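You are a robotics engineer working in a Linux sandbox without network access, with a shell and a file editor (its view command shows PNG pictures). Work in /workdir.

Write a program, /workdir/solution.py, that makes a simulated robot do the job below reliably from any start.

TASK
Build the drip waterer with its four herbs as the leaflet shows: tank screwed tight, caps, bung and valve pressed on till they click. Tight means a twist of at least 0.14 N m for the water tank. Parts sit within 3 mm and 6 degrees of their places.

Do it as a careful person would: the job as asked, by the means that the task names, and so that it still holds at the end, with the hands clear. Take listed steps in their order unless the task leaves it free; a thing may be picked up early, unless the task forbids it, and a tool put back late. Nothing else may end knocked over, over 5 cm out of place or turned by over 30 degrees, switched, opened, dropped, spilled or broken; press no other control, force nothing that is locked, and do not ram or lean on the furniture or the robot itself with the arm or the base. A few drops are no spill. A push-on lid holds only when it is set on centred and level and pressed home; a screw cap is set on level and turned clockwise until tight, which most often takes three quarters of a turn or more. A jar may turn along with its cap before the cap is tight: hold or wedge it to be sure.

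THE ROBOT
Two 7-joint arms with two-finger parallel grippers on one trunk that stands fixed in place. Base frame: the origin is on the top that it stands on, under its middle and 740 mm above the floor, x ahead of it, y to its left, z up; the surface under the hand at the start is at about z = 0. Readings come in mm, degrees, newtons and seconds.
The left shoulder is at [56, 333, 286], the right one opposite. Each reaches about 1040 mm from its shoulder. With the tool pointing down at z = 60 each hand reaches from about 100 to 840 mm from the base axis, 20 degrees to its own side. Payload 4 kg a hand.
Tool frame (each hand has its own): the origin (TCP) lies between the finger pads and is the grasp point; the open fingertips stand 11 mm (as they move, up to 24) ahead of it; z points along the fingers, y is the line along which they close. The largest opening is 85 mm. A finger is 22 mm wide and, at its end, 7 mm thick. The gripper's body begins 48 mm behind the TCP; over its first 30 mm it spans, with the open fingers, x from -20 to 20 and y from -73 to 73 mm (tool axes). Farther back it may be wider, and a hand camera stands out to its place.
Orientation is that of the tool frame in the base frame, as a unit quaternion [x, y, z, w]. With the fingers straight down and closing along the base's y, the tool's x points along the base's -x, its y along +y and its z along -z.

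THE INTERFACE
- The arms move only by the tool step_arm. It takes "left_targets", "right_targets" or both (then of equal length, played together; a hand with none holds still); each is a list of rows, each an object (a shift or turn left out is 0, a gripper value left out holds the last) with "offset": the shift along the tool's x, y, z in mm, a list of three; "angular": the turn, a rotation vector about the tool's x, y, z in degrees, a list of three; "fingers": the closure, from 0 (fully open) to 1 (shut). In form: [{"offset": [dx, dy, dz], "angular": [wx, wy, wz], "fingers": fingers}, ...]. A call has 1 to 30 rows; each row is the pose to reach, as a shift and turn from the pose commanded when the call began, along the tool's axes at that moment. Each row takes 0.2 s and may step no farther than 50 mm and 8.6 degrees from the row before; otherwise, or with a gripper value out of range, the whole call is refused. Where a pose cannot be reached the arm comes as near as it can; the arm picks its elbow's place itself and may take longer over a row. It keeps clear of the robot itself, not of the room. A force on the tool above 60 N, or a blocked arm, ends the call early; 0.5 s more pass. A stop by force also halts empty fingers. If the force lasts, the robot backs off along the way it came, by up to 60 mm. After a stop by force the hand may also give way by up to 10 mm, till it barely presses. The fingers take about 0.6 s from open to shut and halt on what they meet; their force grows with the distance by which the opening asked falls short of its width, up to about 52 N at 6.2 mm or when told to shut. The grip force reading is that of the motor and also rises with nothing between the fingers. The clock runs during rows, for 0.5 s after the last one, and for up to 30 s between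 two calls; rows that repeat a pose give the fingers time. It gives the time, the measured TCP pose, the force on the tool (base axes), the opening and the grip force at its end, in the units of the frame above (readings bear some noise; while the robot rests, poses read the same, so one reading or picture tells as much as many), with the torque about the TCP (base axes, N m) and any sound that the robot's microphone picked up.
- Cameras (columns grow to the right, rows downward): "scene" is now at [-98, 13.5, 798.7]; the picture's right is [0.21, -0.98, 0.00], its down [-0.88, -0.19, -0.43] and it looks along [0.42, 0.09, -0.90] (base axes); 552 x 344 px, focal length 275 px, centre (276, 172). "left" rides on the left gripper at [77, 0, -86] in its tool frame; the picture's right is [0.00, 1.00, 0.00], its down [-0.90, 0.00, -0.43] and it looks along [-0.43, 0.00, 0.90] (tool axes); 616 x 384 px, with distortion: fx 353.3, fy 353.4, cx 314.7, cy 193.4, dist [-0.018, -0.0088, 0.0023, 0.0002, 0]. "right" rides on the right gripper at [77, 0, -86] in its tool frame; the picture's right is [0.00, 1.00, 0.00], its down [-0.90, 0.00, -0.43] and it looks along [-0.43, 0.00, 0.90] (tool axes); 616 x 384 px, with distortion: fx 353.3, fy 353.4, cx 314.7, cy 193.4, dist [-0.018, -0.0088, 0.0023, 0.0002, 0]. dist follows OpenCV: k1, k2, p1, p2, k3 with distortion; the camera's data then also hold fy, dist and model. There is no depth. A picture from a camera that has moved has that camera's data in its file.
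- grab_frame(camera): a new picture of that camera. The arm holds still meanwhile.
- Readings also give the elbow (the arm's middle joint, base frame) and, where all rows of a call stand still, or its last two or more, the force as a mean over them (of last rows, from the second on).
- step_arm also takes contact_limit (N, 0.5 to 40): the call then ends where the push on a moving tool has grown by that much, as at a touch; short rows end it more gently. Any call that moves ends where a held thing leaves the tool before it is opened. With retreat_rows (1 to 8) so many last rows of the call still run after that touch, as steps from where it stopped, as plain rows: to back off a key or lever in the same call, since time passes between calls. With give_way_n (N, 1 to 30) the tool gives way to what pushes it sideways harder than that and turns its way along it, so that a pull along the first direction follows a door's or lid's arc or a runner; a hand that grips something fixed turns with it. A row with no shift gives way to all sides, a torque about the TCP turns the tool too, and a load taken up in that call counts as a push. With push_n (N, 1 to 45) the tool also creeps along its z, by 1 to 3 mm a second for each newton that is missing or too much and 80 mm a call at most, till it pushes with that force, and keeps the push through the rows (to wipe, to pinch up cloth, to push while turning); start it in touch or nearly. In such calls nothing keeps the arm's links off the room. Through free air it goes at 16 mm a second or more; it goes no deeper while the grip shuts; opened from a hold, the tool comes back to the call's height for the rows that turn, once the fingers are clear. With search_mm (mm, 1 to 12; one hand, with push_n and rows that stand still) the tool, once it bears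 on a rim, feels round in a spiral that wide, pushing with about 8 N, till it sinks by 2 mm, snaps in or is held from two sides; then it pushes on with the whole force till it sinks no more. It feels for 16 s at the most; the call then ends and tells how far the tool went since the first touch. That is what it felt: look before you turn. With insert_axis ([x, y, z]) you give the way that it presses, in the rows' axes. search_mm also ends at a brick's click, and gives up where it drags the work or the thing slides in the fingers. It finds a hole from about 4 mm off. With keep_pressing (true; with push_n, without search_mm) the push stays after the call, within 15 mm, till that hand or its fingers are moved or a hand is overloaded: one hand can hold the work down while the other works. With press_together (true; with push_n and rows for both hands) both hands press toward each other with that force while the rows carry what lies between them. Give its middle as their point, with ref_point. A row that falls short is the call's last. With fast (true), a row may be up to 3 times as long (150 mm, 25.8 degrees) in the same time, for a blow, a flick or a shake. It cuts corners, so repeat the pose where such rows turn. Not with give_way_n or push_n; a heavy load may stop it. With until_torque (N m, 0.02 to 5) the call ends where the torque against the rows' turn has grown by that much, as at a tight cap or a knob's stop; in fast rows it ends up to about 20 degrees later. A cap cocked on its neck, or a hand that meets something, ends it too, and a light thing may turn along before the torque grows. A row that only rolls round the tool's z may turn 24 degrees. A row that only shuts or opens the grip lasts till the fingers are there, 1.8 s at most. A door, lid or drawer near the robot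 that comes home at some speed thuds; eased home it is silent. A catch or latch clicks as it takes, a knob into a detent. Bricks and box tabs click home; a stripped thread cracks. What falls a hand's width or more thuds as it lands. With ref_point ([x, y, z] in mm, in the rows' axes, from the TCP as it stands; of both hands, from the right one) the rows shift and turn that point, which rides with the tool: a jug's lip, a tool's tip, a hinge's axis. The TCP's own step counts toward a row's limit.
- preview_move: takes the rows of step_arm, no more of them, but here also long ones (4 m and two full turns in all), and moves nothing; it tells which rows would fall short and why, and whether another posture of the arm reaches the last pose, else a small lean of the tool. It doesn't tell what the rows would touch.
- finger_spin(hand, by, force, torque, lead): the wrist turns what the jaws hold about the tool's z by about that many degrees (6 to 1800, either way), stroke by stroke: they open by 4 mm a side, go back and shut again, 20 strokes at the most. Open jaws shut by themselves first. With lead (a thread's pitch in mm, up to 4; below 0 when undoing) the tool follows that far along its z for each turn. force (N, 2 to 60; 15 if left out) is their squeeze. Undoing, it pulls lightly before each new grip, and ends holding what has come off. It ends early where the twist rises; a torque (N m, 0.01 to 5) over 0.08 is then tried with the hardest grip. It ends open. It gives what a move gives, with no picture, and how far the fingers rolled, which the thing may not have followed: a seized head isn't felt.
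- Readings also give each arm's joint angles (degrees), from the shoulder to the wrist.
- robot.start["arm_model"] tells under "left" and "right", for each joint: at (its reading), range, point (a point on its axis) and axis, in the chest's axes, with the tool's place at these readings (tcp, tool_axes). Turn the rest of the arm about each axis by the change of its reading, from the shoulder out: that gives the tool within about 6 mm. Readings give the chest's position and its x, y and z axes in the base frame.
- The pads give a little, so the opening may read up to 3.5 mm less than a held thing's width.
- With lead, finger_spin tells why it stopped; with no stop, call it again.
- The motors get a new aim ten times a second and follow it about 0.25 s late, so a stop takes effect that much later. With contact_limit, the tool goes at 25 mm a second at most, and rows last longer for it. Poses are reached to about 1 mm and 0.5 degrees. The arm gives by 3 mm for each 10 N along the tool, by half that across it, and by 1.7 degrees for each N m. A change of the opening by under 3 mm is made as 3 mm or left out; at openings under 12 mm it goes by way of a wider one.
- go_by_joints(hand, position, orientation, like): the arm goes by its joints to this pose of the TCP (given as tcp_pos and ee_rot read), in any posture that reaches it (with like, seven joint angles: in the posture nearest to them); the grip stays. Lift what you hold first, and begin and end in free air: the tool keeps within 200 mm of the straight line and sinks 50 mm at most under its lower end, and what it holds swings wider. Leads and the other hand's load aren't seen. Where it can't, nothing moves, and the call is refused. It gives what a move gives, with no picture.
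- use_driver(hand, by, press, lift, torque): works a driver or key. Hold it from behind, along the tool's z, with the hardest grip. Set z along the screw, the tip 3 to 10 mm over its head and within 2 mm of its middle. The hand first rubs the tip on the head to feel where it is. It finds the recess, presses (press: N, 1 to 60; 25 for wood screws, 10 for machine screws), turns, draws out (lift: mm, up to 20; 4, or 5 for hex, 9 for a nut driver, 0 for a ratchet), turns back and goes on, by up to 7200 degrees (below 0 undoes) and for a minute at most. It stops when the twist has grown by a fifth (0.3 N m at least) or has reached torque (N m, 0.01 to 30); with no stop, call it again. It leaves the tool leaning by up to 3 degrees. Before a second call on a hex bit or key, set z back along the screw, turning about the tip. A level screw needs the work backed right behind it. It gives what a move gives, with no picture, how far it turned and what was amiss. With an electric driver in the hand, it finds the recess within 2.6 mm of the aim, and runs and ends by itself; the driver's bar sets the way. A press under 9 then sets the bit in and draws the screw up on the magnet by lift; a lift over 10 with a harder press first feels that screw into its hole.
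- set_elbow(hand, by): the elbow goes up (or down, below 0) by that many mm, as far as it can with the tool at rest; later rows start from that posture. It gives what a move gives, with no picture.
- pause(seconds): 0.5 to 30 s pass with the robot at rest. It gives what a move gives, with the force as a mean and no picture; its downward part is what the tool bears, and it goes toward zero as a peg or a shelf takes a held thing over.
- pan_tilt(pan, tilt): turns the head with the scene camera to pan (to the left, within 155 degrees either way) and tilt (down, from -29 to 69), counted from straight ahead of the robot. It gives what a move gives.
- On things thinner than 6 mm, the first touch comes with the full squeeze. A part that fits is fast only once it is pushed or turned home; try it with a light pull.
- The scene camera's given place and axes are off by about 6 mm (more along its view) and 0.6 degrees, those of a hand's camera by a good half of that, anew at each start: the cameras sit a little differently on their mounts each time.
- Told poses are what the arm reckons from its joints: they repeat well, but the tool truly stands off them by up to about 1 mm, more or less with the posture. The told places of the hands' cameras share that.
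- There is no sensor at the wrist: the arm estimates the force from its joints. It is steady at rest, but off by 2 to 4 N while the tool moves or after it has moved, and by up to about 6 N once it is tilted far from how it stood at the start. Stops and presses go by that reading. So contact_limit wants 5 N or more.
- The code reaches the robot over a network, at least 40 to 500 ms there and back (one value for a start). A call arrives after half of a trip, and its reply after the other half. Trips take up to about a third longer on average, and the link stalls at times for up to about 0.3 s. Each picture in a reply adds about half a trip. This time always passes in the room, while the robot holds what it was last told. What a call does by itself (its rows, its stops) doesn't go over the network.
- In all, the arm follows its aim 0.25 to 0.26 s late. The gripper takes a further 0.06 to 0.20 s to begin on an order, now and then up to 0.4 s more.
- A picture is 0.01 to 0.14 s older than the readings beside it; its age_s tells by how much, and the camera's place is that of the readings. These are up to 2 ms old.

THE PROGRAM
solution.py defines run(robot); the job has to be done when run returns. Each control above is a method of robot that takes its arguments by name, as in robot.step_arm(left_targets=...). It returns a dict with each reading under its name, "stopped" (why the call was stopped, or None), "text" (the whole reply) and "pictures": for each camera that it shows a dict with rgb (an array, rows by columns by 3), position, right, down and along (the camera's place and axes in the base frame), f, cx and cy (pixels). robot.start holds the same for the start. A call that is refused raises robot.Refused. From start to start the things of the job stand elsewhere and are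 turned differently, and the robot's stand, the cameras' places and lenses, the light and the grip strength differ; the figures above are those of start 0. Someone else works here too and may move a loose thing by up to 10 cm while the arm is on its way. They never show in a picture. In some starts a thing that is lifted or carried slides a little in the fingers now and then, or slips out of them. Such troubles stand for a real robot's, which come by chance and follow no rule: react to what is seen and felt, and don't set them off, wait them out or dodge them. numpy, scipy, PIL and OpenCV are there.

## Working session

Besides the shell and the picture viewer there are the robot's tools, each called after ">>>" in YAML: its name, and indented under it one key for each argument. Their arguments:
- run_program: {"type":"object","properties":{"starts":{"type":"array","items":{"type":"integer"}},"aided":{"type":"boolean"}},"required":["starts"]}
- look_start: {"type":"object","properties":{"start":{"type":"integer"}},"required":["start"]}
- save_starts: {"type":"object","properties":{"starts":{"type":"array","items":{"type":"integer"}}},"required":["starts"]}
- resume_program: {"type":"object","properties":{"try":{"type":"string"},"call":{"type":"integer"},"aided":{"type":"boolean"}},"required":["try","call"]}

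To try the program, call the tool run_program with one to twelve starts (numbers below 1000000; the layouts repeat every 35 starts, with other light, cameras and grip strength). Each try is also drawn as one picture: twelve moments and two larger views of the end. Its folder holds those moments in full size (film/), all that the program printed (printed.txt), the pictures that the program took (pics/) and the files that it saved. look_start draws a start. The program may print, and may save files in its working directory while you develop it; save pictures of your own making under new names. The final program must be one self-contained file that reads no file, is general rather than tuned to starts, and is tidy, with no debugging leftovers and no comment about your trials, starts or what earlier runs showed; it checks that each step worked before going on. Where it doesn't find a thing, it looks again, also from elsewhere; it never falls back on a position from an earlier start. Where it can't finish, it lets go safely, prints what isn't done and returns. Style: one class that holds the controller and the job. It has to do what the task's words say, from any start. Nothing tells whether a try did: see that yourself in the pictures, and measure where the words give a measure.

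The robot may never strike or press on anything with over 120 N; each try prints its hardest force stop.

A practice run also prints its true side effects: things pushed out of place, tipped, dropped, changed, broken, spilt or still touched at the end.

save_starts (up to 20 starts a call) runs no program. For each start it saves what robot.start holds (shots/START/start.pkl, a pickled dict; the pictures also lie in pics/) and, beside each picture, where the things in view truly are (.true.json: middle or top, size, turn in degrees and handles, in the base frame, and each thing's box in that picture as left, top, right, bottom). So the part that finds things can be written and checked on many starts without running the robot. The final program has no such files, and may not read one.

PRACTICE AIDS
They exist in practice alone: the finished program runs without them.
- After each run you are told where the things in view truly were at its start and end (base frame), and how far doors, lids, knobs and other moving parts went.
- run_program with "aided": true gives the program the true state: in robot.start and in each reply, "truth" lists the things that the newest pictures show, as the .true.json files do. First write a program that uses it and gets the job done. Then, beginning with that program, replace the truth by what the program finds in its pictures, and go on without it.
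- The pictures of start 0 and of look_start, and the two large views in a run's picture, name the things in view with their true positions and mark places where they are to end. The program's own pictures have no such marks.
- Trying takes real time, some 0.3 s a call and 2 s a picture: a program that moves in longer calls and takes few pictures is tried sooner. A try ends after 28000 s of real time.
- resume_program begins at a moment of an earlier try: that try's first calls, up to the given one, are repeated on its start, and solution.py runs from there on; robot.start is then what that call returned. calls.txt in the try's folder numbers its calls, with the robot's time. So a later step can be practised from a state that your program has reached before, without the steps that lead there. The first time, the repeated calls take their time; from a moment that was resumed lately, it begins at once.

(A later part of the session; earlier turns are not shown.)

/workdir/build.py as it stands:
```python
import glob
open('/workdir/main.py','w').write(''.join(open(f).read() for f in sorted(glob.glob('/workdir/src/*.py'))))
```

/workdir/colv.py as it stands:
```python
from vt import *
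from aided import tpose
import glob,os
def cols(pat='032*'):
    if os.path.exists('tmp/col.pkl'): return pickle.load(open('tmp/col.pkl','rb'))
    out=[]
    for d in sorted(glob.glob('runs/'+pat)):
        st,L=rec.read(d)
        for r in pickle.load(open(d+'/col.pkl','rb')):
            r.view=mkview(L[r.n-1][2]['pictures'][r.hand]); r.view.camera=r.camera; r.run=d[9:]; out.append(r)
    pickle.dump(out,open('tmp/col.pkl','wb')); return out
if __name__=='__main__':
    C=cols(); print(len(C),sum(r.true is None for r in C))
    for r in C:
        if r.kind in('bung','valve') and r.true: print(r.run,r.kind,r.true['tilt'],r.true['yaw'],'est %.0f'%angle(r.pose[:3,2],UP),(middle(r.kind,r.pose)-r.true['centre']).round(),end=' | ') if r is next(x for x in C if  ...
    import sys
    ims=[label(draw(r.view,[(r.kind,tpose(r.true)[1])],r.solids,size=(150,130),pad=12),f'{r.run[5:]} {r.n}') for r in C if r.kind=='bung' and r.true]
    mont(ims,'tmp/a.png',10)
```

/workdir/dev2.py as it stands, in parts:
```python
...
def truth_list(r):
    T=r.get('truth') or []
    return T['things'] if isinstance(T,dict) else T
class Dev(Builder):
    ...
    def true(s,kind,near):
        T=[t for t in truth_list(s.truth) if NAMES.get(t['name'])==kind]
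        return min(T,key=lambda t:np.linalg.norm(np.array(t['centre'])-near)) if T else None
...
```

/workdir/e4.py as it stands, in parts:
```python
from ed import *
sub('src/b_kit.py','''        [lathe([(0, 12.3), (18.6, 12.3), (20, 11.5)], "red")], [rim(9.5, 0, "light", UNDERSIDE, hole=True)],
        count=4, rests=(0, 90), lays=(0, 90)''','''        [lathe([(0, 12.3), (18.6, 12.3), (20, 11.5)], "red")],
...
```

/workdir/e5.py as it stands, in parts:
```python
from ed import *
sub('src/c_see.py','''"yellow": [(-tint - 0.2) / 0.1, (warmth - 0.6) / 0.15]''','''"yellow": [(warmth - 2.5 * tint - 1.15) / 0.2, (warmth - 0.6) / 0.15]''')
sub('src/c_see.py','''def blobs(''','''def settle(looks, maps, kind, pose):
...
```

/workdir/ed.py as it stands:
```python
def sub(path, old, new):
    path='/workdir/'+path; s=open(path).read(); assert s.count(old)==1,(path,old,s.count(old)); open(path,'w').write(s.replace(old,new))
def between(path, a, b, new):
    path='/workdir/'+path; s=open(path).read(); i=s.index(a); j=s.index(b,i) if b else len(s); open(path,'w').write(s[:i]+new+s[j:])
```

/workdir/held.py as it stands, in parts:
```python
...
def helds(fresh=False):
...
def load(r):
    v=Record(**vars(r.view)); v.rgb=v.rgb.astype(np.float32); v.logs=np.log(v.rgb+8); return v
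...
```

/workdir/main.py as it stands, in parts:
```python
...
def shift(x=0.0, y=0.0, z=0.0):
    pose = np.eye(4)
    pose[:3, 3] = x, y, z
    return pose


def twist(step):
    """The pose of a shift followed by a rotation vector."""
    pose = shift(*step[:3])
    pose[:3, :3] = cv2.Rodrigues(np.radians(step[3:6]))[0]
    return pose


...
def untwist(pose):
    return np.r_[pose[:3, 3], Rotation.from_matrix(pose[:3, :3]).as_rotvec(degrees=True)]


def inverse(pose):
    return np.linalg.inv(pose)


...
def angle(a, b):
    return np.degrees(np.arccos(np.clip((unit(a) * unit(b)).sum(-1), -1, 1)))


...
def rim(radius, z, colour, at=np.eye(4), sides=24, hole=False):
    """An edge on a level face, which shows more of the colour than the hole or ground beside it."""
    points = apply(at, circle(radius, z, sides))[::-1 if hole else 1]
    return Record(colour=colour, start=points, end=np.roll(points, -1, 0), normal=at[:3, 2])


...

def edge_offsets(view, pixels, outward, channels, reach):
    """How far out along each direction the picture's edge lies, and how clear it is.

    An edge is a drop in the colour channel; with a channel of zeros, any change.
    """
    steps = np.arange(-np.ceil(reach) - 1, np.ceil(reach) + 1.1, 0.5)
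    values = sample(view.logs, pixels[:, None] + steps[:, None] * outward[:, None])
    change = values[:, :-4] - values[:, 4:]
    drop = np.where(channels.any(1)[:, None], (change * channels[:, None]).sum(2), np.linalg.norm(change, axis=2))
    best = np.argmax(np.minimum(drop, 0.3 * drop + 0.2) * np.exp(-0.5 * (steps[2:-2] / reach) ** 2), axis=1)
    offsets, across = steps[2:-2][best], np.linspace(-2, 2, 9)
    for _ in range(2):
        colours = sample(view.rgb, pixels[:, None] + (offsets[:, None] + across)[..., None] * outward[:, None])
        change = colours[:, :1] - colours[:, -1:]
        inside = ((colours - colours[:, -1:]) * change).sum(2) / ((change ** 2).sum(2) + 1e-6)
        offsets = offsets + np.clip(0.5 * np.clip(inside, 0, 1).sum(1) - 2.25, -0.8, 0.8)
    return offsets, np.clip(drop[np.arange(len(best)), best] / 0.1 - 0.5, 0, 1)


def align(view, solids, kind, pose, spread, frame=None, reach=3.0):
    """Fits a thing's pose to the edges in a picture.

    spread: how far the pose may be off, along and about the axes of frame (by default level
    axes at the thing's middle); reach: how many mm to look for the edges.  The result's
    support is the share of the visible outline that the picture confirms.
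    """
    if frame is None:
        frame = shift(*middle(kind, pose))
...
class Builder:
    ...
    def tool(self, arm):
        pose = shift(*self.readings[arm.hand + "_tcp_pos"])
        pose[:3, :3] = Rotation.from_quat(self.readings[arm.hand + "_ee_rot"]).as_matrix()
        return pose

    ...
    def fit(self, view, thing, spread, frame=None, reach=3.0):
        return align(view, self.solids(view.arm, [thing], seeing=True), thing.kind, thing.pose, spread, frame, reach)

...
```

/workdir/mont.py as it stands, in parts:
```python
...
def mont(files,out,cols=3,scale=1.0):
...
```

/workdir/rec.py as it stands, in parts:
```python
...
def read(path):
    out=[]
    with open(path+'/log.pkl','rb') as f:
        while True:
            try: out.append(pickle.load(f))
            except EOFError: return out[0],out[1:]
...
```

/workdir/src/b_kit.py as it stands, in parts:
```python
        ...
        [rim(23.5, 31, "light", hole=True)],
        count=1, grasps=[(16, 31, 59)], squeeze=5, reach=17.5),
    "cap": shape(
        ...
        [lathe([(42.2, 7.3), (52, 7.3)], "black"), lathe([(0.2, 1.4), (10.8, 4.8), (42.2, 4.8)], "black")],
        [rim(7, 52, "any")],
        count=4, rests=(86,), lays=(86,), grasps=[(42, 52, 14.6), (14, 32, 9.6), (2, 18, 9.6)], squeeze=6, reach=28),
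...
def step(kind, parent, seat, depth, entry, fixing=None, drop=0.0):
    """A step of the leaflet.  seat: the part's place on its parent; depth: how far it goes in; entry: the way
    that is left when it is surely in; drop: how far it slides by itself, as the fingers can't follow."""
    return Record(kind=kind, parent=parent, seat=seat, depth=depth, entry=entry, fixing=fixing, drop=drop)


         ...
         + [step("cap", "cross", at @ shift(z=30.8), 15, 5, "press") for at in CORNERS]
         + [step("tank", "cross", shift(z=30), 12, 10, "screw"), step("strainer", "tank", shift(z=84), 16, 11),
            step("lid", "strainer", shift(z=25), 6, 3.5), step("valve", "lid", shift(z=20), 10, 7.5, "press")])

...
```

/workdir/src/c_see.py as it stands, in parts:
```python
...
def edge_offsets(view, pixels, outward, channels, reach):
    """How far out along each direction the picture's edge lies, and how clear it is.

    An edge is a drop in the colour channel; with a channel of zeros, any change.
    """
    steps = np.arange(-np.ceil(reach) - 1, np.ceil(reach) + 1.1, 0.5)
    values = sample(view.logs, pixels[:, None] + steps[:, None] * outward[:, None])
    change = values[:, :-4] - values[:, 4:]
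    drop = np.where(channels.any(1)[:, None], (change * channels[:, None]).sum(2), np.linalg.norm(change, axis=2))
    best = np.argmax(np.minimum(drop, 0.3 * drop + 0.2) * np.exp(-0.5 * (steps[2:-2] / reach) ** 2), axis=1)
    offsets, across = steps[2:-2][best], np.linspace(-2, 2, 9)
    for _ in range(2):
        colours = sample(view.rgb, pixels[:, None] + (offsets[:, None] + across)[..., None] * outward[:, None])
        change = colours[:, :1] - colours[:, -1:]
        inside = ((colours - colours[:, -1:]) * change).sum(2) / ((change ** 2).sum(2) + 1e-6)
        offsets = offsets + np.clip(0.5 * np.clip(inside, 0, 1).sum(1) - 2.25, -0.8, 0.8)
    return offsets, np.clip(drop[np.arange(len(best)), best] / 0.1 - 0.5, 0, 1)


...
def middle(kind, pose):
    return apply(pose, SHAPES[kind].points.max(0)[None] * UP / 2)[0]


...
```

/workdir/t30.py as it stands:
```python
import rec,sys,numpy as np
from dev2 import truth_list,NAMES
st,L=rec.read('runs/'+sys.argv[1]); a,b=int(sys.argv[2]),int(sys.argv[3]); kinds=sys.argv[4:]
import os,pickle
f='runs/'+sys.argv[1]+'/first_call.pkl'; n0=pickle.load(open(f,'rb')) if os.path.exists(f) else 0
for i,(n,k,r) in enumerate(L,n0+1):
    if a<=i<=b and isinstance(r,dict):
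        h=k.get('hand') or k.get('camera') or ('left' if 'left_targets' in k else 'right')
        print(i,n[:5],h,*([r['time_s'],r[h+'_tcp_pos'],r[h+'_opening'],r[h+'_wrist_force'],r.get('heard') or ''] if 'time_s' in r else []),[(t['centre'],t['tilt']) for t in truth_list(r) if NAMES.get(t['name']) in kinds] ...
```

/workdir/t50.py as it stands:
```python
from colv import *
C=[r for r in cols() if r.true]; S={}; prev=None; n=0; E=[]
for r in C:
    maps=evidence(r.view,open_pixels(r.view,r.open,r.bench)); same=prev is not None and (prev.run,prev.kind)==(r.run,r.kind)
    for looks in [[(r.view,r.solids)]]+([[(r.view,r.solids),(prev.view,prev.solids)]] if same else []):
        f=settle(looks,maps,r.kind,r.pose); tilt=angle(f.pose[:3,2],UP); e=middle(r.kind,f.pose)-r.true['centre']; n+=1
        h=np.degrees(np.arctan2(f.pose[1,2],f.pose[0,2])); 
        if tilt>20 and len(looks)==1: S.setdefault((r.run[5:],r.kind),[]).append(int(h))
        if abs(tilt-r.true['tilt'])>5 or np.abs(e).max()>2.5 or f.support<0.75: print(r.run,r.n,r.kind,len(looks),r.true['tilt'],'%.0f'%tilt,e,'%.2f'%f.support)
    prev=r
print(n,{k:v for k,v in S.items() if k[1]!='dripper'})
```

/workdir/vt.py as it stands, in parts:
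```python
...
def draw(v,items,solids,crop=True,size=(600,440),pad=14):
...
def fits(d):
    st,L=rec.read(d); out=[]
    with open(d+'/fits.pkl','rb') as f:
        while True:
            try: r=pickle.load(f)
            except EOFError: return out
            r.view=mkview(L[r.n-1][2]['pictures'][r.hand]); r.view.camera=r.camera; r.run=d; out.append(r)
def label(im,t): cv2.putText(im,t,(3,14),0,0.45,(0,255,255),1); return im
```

View /workdir/tmp/a.png

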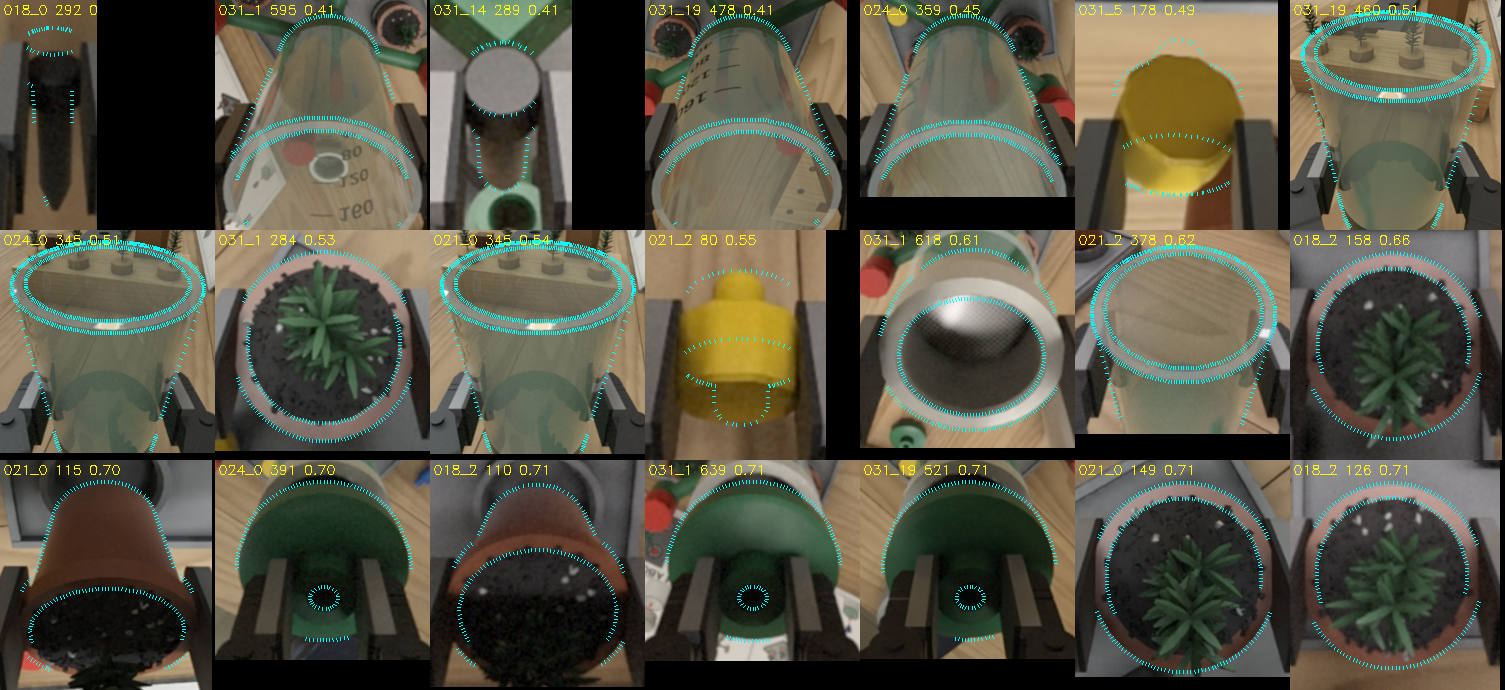

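```bash
cd /workdir && cat > t51.py <<'EOF'
from held import *
import sys
H=[r for r in helds() if (r.run,r.n) not in(('018_0',292),('031_5',178),('021_2',80))]; rng=np.random.default_rng(0); out=[]
H=[r for i,r in enumerate(H) if (r.kind not in('herb','dripper','cap') or i%2 or r.run=='031_14')][int(sys.argv[1])::2]
for r in H:
    v=load(r); T=align(v,r.solids,r.kind,r.pose,[0.8,0.8,0.5,0.3,1,0.3],r.frame).pose
    for k in range(3):
        s=np.zeros(6) if k==0 else np.array([rng.uniform(-6,6),0,rng.uniform(-6,6),0,rng.uniform(-6,6),0]); P=r.frame@twist(s)@inverse(r.frame)@(r.pose if k==0 else T)
        F=[align(v,r.solids,r.kind,P,[0.8,0.8,0.5,0.3,1,0.3],r.frame)]
        for x,z in ((0,0),(0,4),(0,8),(0,-4),(0,-8),(4,0),(-4,0),(8,0),(-8,0)):
            F.append(align(v,r.solids,r.kind,r.tool@shift(x,0,z)@inverse(r.tool)@P,[3,0.8,3,0.3,3,0.3],r.frame))
        for f in F:
            f.slide=untwist(inverse(r.frame)@f.pose@inverse(P)@r.frame); d=inverse(T)@f.pose; f.lat=np.hypot(*d[:2,3]); f.ax=d[2,3]; f.ang=angle(d[:3,2],UP)
        out.append(Record(run=r.run,n=r.n,kind=r.kind,k=k,s=s,F=F))
pickle.dump(out,open(f'tmp/sl{sys.argv[1]}.pkl','wb'))
EOF
cat > t52.py <<'EOF'
from held import *
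R=pickle.load(open('tmp/sl0.pkl','rb'))+pickle.load(open('tmp/sl1.pkl','rb'))
def rule(r,m,c,floor):
    st=r.F[0]; sl=max(r.F[1:],key=lambda f:f.support-c*np.linalg.norm(f.slide*[1,1,1,.7,.7,.7]))
    return sl if sl.support-c*np.linalg.norm(sl.slide*[1,1,1,.7,.7,.7])>max(st.support+m,floor) else st
for m,c,fl in ((.15,0,0),(.1,.01,0),(.05,.01,0),(.05,.015,0),(.03,.01,0),(.0,.015,0),(.05,.01,.5)):
    o=''
    for k in (0,1):
        B=[(r,rule(r,m,c,fl)) for r in R if (r.k>0)==k]; bad=[(r,f) for r,f in B if f.lat>1.5 or abs(f.ax)>3]
        o+=f' | {len(bad)}/{len(B)} '+(str([(r.run,r.n,r.kind,round(f.lat,1),round(f.ax,1)) for r,f in bad]) if k==0 else str({q:sum(r.kind==q for r,f in bad) for q in {r.kind for r,f in bad}}))
    print(m,c,fl,o.replace('np.float64',''))
print([(r.run,r.n,r.kind,'%.2f'%r.F[0].support,'%.2f'%max(f.support for f in r.F[1:])) for r in R if r.k==0 and max(f.support for f in r.F[1:])>r.F[0].support+.08])
EOF
export OMP_NUM_THREADS=1; time (python3 t51.py 0 & python3 t51.py 1; wait); python3 t52.py
```

```text
0.15 0 0  | 2/86 [('031_14', 289, 'dripper', (9.0), (-9.3)), ('018_0', 323, 'cap', (2.7), (2.8))] | 38/172 {'tank': 5, 'dripper': 14, 'bung': 2, 'herb': 6, 'valve': 5, 'post': 6}
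0.1 0.01 0  | 1/86 [('031_14', 289, 'dripper', (2.0), (-5.4))] | 37/172 {'tank': 5, 'dripper': 14, 'bung': 2, 'herb': 6, 'valve': 4, 'post': 6}
0.05 0.01 0  | 2/86 [('031_14', 289, 'dripper', (2.0), (-5.4)), ('018_0', 323, 'cap', (2.7), (2.8))] | 36/172 {'tank': 5, 'dripper': 14, 'bung': 2, 'herb': 6, 'valve': 4, 'post': 5}
0.05 0.015 0  | 1/86 [('031_14', 289, 'dripper', (2.0), (-5.4))] | 37/172 {'tank': 5, 'dripper': 14, 'bung': 2, 'herb': 6, 'valve': 4, 'post': 6}
0.03 0.01 0  | 2/86 [('031_14', 289, 'dripper', (2.0), (-5.4)), ('018_0', 323, 'cap', (2.7), (2.8))] | 34/172 {'tank': 4, 'dripper': 14, 'bung': 1, 'herb': 6, 'valve': 4, 'post': 5}
0.0 0.015 0  | 2/86 [('031_14', 289, 'dripper', (2.0), (-5.4)), ('018_0', 323, 'cap', (2.7), (2.8))] | 34/172 {'tank': 4, 'dripper': 14, 'bung': 1, 'herb': 6, 'valve': 4, 'post': 5}
0.05 0.01 0.5  | 2/86 [('031_14', 289, 'dripper', (2.0), (-5.4)), ('018_0', 323, 'cap', (2.7), (2.8))] | 40/172 {'tank': 9, 'dripper': 14, 'bung': 2, 'herb': 6, 'valve': 4, 'post': 5}
[('024_0', 391, 'lid', '0.70', '0.79'), ('031_1', 284, 'herb', '0.53', '0.63'), ('031_1', 669, 'valve', '0.78', '0.92'), ('031_14', 289, 'dripper', '0.41', '0.72'), ('018_0', 323, 'cap', '0.74', '0.91'), ('031_1', 639, 'lid', '0.71', '0.81'), ('031_19', 627, 'valve', '0.77', '0.88')]
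real	1m42.375s
user	2m53.813s
sys	0m4.837s
```

```bash
cd /workdir && cat > t53.py <<'EOF'
from held import *
H=[r for r in helds() if r.kind=='dripper']; H=[r for r in H if r.run=='031_14']+H[1::3]
ims=[]
for r in H[:10]:
    v=load(r); f=align(v,r.solids,r.kind,r.pose,[0.8,0.8,0.5,0.3,1,0.3],r.frame)
    ims.append(label(draw(v,[(r.kind,r.pose)],r.solids,size=(300,400),pad=16),f'{r.run} {r.n} {f.support:.2f} {f.change[[0,2,4]].round(1)}'))
mont(ims,'tmp/a.png',5)
EOF
python3 t53.py
```

```text
(no output)
```

View /workdir/tmp/a.png

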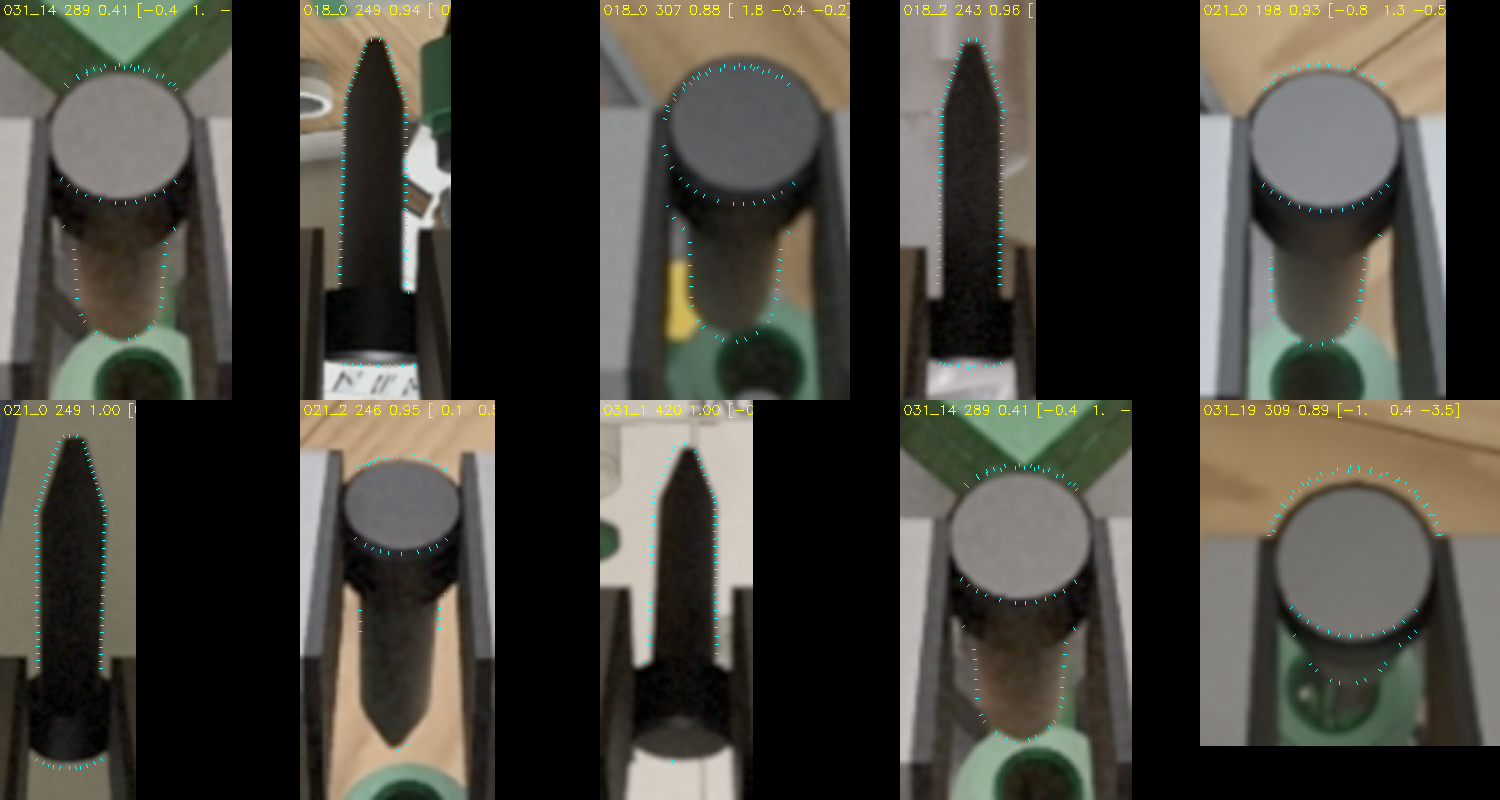

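```bash
cd /workdir && python3 - <<'EOF'
import rec
from dev2 import truth_list
for run in ('031_start1','024_start0'):
    st,L=rec.read('runs/'+run); S={}
    for n,k,r in L[-12:]:
        if isinstance(r,dict):
            for t in truth_list(r): S[t['name']]=t
    for k,t in S.items():
        if k in('pipe cross','water tank','tank strainer','tank lid','air valve','dripper cap'): print(run,k,t['centre'],t.get('foot_top_z'),t.get('size'),t['tilt'])
EOF
python3 t30.py 031_start19 627 636 valve lid | cut -c1-170
```

```text
031_start1 pipe cross [347.0, 74.0, 169.0] [148.0, 190.0] [140.0, 138.0, 42.0] 0
031_start1 tank strainer [347.0, 73.0, 276.0] [260.0, 291.0] [59.0, 59.0, 31.0] 0
031_start1 tank lid [347.0, 73.0, 299.0] [284.0, 314.0] [59.0, 59.0, 30.0] 0
031_start1 dripper cap [395.0, 140.0, 189.0] [179.0, 199.0] [25.0, 25.0, 20.0] 0
024_start0 pipe cross [243.0, 163.0, 169.0] [148.0, 190.0] [140.0, 138.0, 42.0] 0
024_start0 tank strainer [243.0, 164.0, 278.0] [262.0, 293.0] [59.0, 59.0, 31.0] 0
024_start0 tank lid [242.0, 164.0, 301.0] [286.0, 316.0] [59.0, 59.0, 30.0] 0
024_start0 dripper cap [177.0, 114.0, 189.0] [179.0, 199.0] [25.0, 25.0, 20.0] 0
627 grab_ left [([224.0, 143.0, 299.0], 0)]
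628 step_ left 1196.9 [237.0, 156.6, 365.6] 17.5 [2.5, 0.1, -0.6]  [([224.0, 143.0, 299.0], 0)]
629 step_ left 1198.7 [236.8, 157.1, 350.0] 17.5 [2.1, -1.4, 3.8]  [([224.0, 143.0, 299.0], 0)]
630 step_ left 1200.6 [237.5, 156.9, 349.8] 17.5 [1.6, 0.1, 12.0]  [([224.0, 143.0, 299.0], 0)]
631 step_ left 1202.4 [237.5, 156.6, 348.2] 17.5 [1.2, 0.3, 17.3]  [([226.0, 144.0, 299.0], 1)]
632 step_ left 1204.2 [237.7, 156.7, 339.1] 17.5 [3.7, -1.3, 15.8]  [([233.0, 151.0, 299.0], 4)]
633 step_ left 1206.1 [238.3, 155.8, 338.4] 17.5 [2.0, -0.3, 33.3]  [([233.0, 150.0, 298.0], 3)]
634 step_ left 1207.9 [237.2, 156.6, 339.0] 17.5 [3.0, -0.7, 6.1]  [([232.0, 151.0, 299.0], 3)]
635 step_ left 1209.6 [237.2, 156.6, 339.5] 33.5 [2.8, -0.8, -0.7] thud [([224.0, 143.0, 299.0], 0)]
636 step_ left 1211.4 [236.3, 157.0, 396.9] 33.5 [2.5, -0.3, -1.4] thud, thud [([224.0, 143.0, 299.0], 0)]
```

```bash
cd /workdir && cat > t54.py <<'EOF'
import main,numpy as np,sys,re
src=open('main.py').read(); a=src.index('def edge_offsets'); b=src.index('def align')
code=src[a:b].replace('''    best = np.argmax(np.minimum''','''    drop = np.maximum(drop, %s * np.linalg.norm(change, axis=2))
    best = np.argmax(np.minimum'''%sys.argv[2]); exec(code,vars(main))
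exec(open('t51.py').read())
EOF
export OMP_NUM_THREADS=1; for w in 0.35; do (python3 t54.py 0 $w & python3 t54.py 1 $w; wait); python3 t52.py | cut -c1-300; done
```

```text
0.15 0 0  | 3/86 [('031_14', 289, 'dripper', (9.3), (-8.7)), ('018_0', 323, 'cap', (2.6), (2.7)), ('031_1', 374, 'cross', (6.2), (-0.9))] | 32/172 {'tank': 2, 'post': 6, 'herb': 4, 'cross': 2, 'valve': 2, 'bung': 3, 'dripper': 13}
0.1 0.01 0  | 2/86 [('031_14', 289, 'dripper', (2.4), (-4.8)), ('031_1', 374, 'cross', (6.2), (-0.9))] | 32/172 {'tank': 2, 'post': 6, 'herb': 4, 'cross': 2, 'valve': 2, 'bung': 3, 'dripper': 13}
0.05 0.01 0  | 3/86 [('031_14', 289, 'dripper', (2.4), (-4.8)), ('018_0', 323, 'cap', (2.6), (2.7)), ('031_1', 374, 'cross', (6.2), (-0.9))] | 32/172 {'tank': 3, 'post': 5, 'herb': 4, 'cross': 2, 'valve': 2, 'bung': 3, 'dripper': 13}
0.05 0.015 0  | 2/86 [('031_14', 289, 'dripper', (2.4), (-4.8)), ('031_1', 374, 'cross', (6.2), (-0.9))] | 33/172 {'tank': 3, 'post': 6, 'herb': 4, 'cross': 2, 'valve': 2, 'bung': 3, 'dripper': 13}
0.03 0.01 0  | 3/86 [('031_14', 289, 'dripper', (2.4), (-4.8)), ('018_0', 323, 'cap', (2.6), (2.7)), ('031_1', 374, 'cross', (6.2), (-0.9))] | 32/172 {'tank': 3, 'post': 5, 'herb': 5, 'cap': 1, 'cross': 2, 'valve': 1, 'bung': 2, 'dripper': 13}
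0.0 0.015 0  | 4/86 [('018_5', 159, 'herb', (2.1), (2.2)), ('031_14', 289, 'dripper', (2.4), (-4.8)), ('018_0', 323, 'cap', (2.6), (2.7)), ('031_1', 374, 'cross', (6.2), (-0.9))] | 32/172 {'tank': 3, 'post': 5, 'herb': 5, 'cross': 2, 'valve': 1, 'bung': 3, 'dripper': 13}
0.05 0.01 0.5  | 3/86 [('031_14', 289, 'dripper', (2.4), (-4.8)), ('018_0', 323, 'cap', (2.6), (2.7)), ('031_1', 374, 'cross', (6.2), (-0.9))] | 32/172 {'tank': 3, 'post': 5, 'herb': 4, 'cross': 2, 'valve': 2, 'bung': 3, 'dripper': 13}
[('031_14', 289, 'dripper', '0.71', '0.95'), ('018_0', 323, 'cap', '0.76', '0.94'), ('021_0', 304, 'cap', '0.89', '0.98'), ('031_1', 374, 'cross', '0.28', '0.91')]
```

```bash
cd /workdir && cat > t55.py <<'EOF'
from held import *
from colv import cols
H=helds(); C=cols()
for kind,z,rs in (('dripper',52,(6.2,6.4,6.6,6.8,7,7.3)),('cap',20,(10.6,10.9,11.2,11.5,11.8,12.1)),('valve',25,(7.2,7.5,7.8,8.1,8.4)),('bung',25,(10.4,10.7,11,11.3,11.6))):
    form=SHAPES[kind]; V=[(load(r),r) for r in H if r.kind==kind and angle(r.pose[:3,2],r.camera[:3,3]-r.pose[:3,3])<60]; o=''
    for rad in rs:
        form.rims[0]=rim(rad,z,'any'); S=[];D=[]
        for v,r in V:
            f=align(v,r.solids,kind,r.pose,[0.8,0.8,0.5,0.3,1,0.3],r.frame); g=align(v,r.solids,kind,f.pose,[3,0.8,3,0.3,1,0.3],r.frame); S.append(f.support); D.append((inverse(r.pose)@g.pose)[2,3])
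        o+=f' | {rad}: {np.mean(S):.3f} min {np.min(S):.2f} ax {np.median(D):.1f}'
    print(kind,len(V),o)
EOF
OMP_NUM_THREADS=1 python3 t55.py
```

```text
dripper 11  | 6.2: 0.791 min 0.40 ax 1.8 | 6.4: 0.806 min 0.41 ax 0.5 | 6.6: 0.827 min 0.35 ax 0.5 | 6.8: 0.852 min 0.35 ax 0.3 | 7: 0.833 min 0.37 ax -0.2 | 7.3: 0.841 min 0.36 ax -2.9
cap 20  | 10.6: 0.758 min 0.50 ax 3.3 | 10.9: 0.826 min 0.59 ax 2.2 | 11.2: 0.879 min 0.69 ax 1.9 | 11.5: 0.924 min 0.74 ax 1.6 | 11.8: 0.913 min 0.76 ax 1.6 | 12.1: 0.868 min 0.72 ax 0.8
valve 2  | 7.2: 0.456 min 0.44 ax 6.0 | 7.5: 0.672 min 0.67 ax -0.9 | 7.8: 0.776 min 0.77 ax -2.4 | 8.1: 0.774 min 0.76 ax -7.7 | 8.4: 0.772 min 0.76 ax -6.8
bung 9  | 10.4: 0.811 min 0.44 ax 1.5 | 10.7: 0.864 min 0.50 ax 0.9 | 11: 0.898 min 0.49 ax 0.0 | 11.3: 0.892 min 0.46 ax -0.4 | 11.6: 0.859 min 0.44 ax -0.7
```

```bash
cd /workdir && cat > e6.py <<'EOF'
from ed import *
sub('src/c_see.py','''    An edge is a drop in the colour channel; with a channel of zeros, any change.''','''    An edge is a drop in the colour channel, or a strong change of any sort; with a channel of zeros, any change.''')
sub('src/c_see.py','''    drop = np.where(channels.any(1)[:, None], (change * channels[:, None]).sum(2), np.linalg.norm(change, axis=2))
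''','''    drop = np.linalg.norm(change, axis=2) * np.where(channels.any(1), 0.3, 1)[:, None]
    drop = np.maximum(drop, (change * channels[:, None]).sum(2))
''')
sub('src/b_kit.py','rim(7, 52, "any")','rim(6.8, 52, "any")')
sub('src/b_kit.py','''shift(z=84), 16, 11)''','''shift(z=82.5), 17.5, 11)''')
sub('src/b_kit.py','''shift(z=25), 6, 3.5), step("valve", "lid", shift(z=20), 10''','''shift(z=24), 7, 3.5), step("valve", "lid", shift(z=20.5), 10''')
sub('src/b_kit.py','squeeze=5, reach=17.5','squeeze=5, reach=19')
EOF
python3 e6.py; python3 build.py; export OMP_NUM_THREADS=1; python3 t50.py | cut -c1-200; cat > t56.py <<'EOF'
"""all logged non-held fits again: support and error, also where the thing isn't"""
from vt import *
import glob,sys
S={}
for d in sorted(glob.glob('runs/031_start1')+glob.glob('runs/031_start14')+glob.glob('runs/031_start19')+glob.glob('runs/021_start0')):
    for r in fits(d):
        if r.who=='fit_held': continue
        f=align(r.view,r.solids,r.kind,r.pose,r.spread,r.frame,r.reach); a=np.random.uniform(0,6.3); m=shift(25*np.cos(a),25*np.sin(a))
        g=align(r.view,r.solids,r.kind,m@r.pose,r.spread,None if r.frame is None else m@r.frame,r.reach)
        e=[np.linalg.norm((middle(r.kind,x.pose)-r.true['centre'])[:2]) if r.true else np.nan for x in (r.fit,f)]
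        S.setdefault((r.who,r.kind),[]).append([r.fit.support,f.support,g.support]+[x if x<8 else np.nan for x in e])
for k,v in sorted(S.items()):
    v=np.array(v); print(k,len(v),'old min %.2f med %.2f | new min %.2f med %.2f | off max %.2f'%(v[:,0].min(),np.median(v[:,0]),v[:,1].min(),np.median(v[:,1]),v[:,2].max()),'err %.2f %.2f'%tuple(np.nanmean(v[:,3:],0)))
EOF
python3 t56.py 2>/dev/null
```

```text
start40 170 dripper 1 86 86 [4.  0.3 0.2] 0.65
start55 182 valve 1 90 90 [ 2.6  0.  -0.3] 0.90
start8 167 bung 1 0 0 [-0.7  0.9 -0.5] 0.00
start8 167 bung 2 0 0 [-0.7  0.9 -0.5] 0.00
159 {('40', 'valve'): [-163, -162, -162], ('45', 'valve'): [-25, -25, -25, -26], ('47', 'bung'): [-83, -86, -83, -86, -86], ('48', 'valve'): [-58, -57, -58, -58], ('53', 'valve'): [-32, -29, -31, -31]
('confirm', 'bung') 4 old min 0.90 med 0.96 | new min 0.80 med 0.93 | off max 0.38 err nan nan
('confirm', 'cap') 12 old min 0.94 med 0.98 | new min 0.89 med 0.95 | off max 0.39 err 0.58 0.61
('confirm', 'cross') 4 old min 0.97 med 0.98 | new min 0.97 med 0.98 | off max 0.21 err 0.33 0.34
('confirm', 'dripper') 13 old min 0.85 med 1.00 | new min 0.86 med 0.98 | off max 0.41 err 0.67 0.67
('confirm', 'herb') 18 old min 0.50 med 0.86 | new min 0.62 med 0.89 | off max 0.36 err 0.63 0.63
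('confirm', 'lid') 2 old min 0.98 med 0.99 | new min 0.98 med 0.99 | off max 0.10 err 0.80 0.80
('confirm', 'post') 4 old min 0.75 med 0.86 | new min 0.75 med 0.86 | off max 0.49 err 1.42 1.42
('confirm', 'strainer') 2 old min 0.90 med 0.92 | new min 0.91 med 0.93 | off max 0.22 err 0.66 0.67
('confirm', 'tank') 8 old min 0.77 med 0.94 | new min 0.83 med 0.97 | off max 0.88 err nan nan
('confirm', 'valve') 3 old min 0.89 med 0.98 | new min 0.79 med 0.94 | off max 0.27 err nan nan
('find_again', 'base') 2 old min 0.81 med 0.82 | new min 0.83 med 0.84 | off max 0.19 err 1.81 1.82
('find_rack', 'rack') 4 old min 0.74 med 0.81 | new min 0.74 med 0.81 | off max 0.30 err nan nan
('locate', 'base') 30 old min 0.00 med 0.91 | new min 0.00 med 0.93 | off max 0.27 err 0.84 0.85
('locate', 'cross') 30 old min 0.67 med 0.93 | new min 0.70 med 0.96 | off max 0.56 err 0.82 0.85
('locate', 'lid') 2 old min 0.48 med 0.66 | new min 0.70 med 0.77 | off max 0.36 err 1.41 1.32
('locate', 'strainer') 2 old min 1.00 med 1.00 | new min 1.00 med 1.00 | off max 0.37 err 0.21 0.21
('locate', 'tank') 2 old min 0.33 med 0.40 | new min 0.91 med 0.91 | off max 0.26 err nan nan
('measure_base', 'base') 4 old min 0.98 med 1.00 | new min 0.98 med 1.00 | off max 0.39 err 0.64 0.64
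('sits', 'bung') 4 old min 1.00 med 1.00 | new min 0.91 med 0.98 | off max 0.32 err nan nan
('sits', 'cap') 12 old min 0.98 med 1.00 | new min 0.90 med 0.96 | off max 0.42 err 0.65 1.15
('sits', 'cross') 4 old min 0.87 med 0.87 | new min 0.91 med 0.93 | off max 0.24 err 0.38 0.38
('sits', 'dripper') 12 old min 0.83 med 0.97 | new min 0.81 med 0.94 | off max 0.54 err 1.38 1.40
('sits', 'herb') 16 old min 0.85 med 0.91 | new min 0.80 med 0.91 | off max 0.39 err 0.86 0.84
('sits', 'lid') 2 old min 0.99 med 0.99 | new min 0.99 med 0.99 | off max 0.26 err 0.67 0.67
('sits', 'post') 4 old min 0.90 med 0.95 | new min 0.90 med 0.95 | off max 0.56 err 0.80 0.80
('sits', 'strainer') 2 old min 0.86 med 0.91 | new min 0.91 med 0.94 | off max 0.25 err 0.60 0.64
('sits', 'tank') 2 old min 0.52 med 0.61 | new min 0.74 med 0.79 | off max 0.18 err nan nan
('sits', 'valve') 4 old min 0.00 med 0.19 | new min 0.00 med 0.27 | off max 0.36 err nan nan
```

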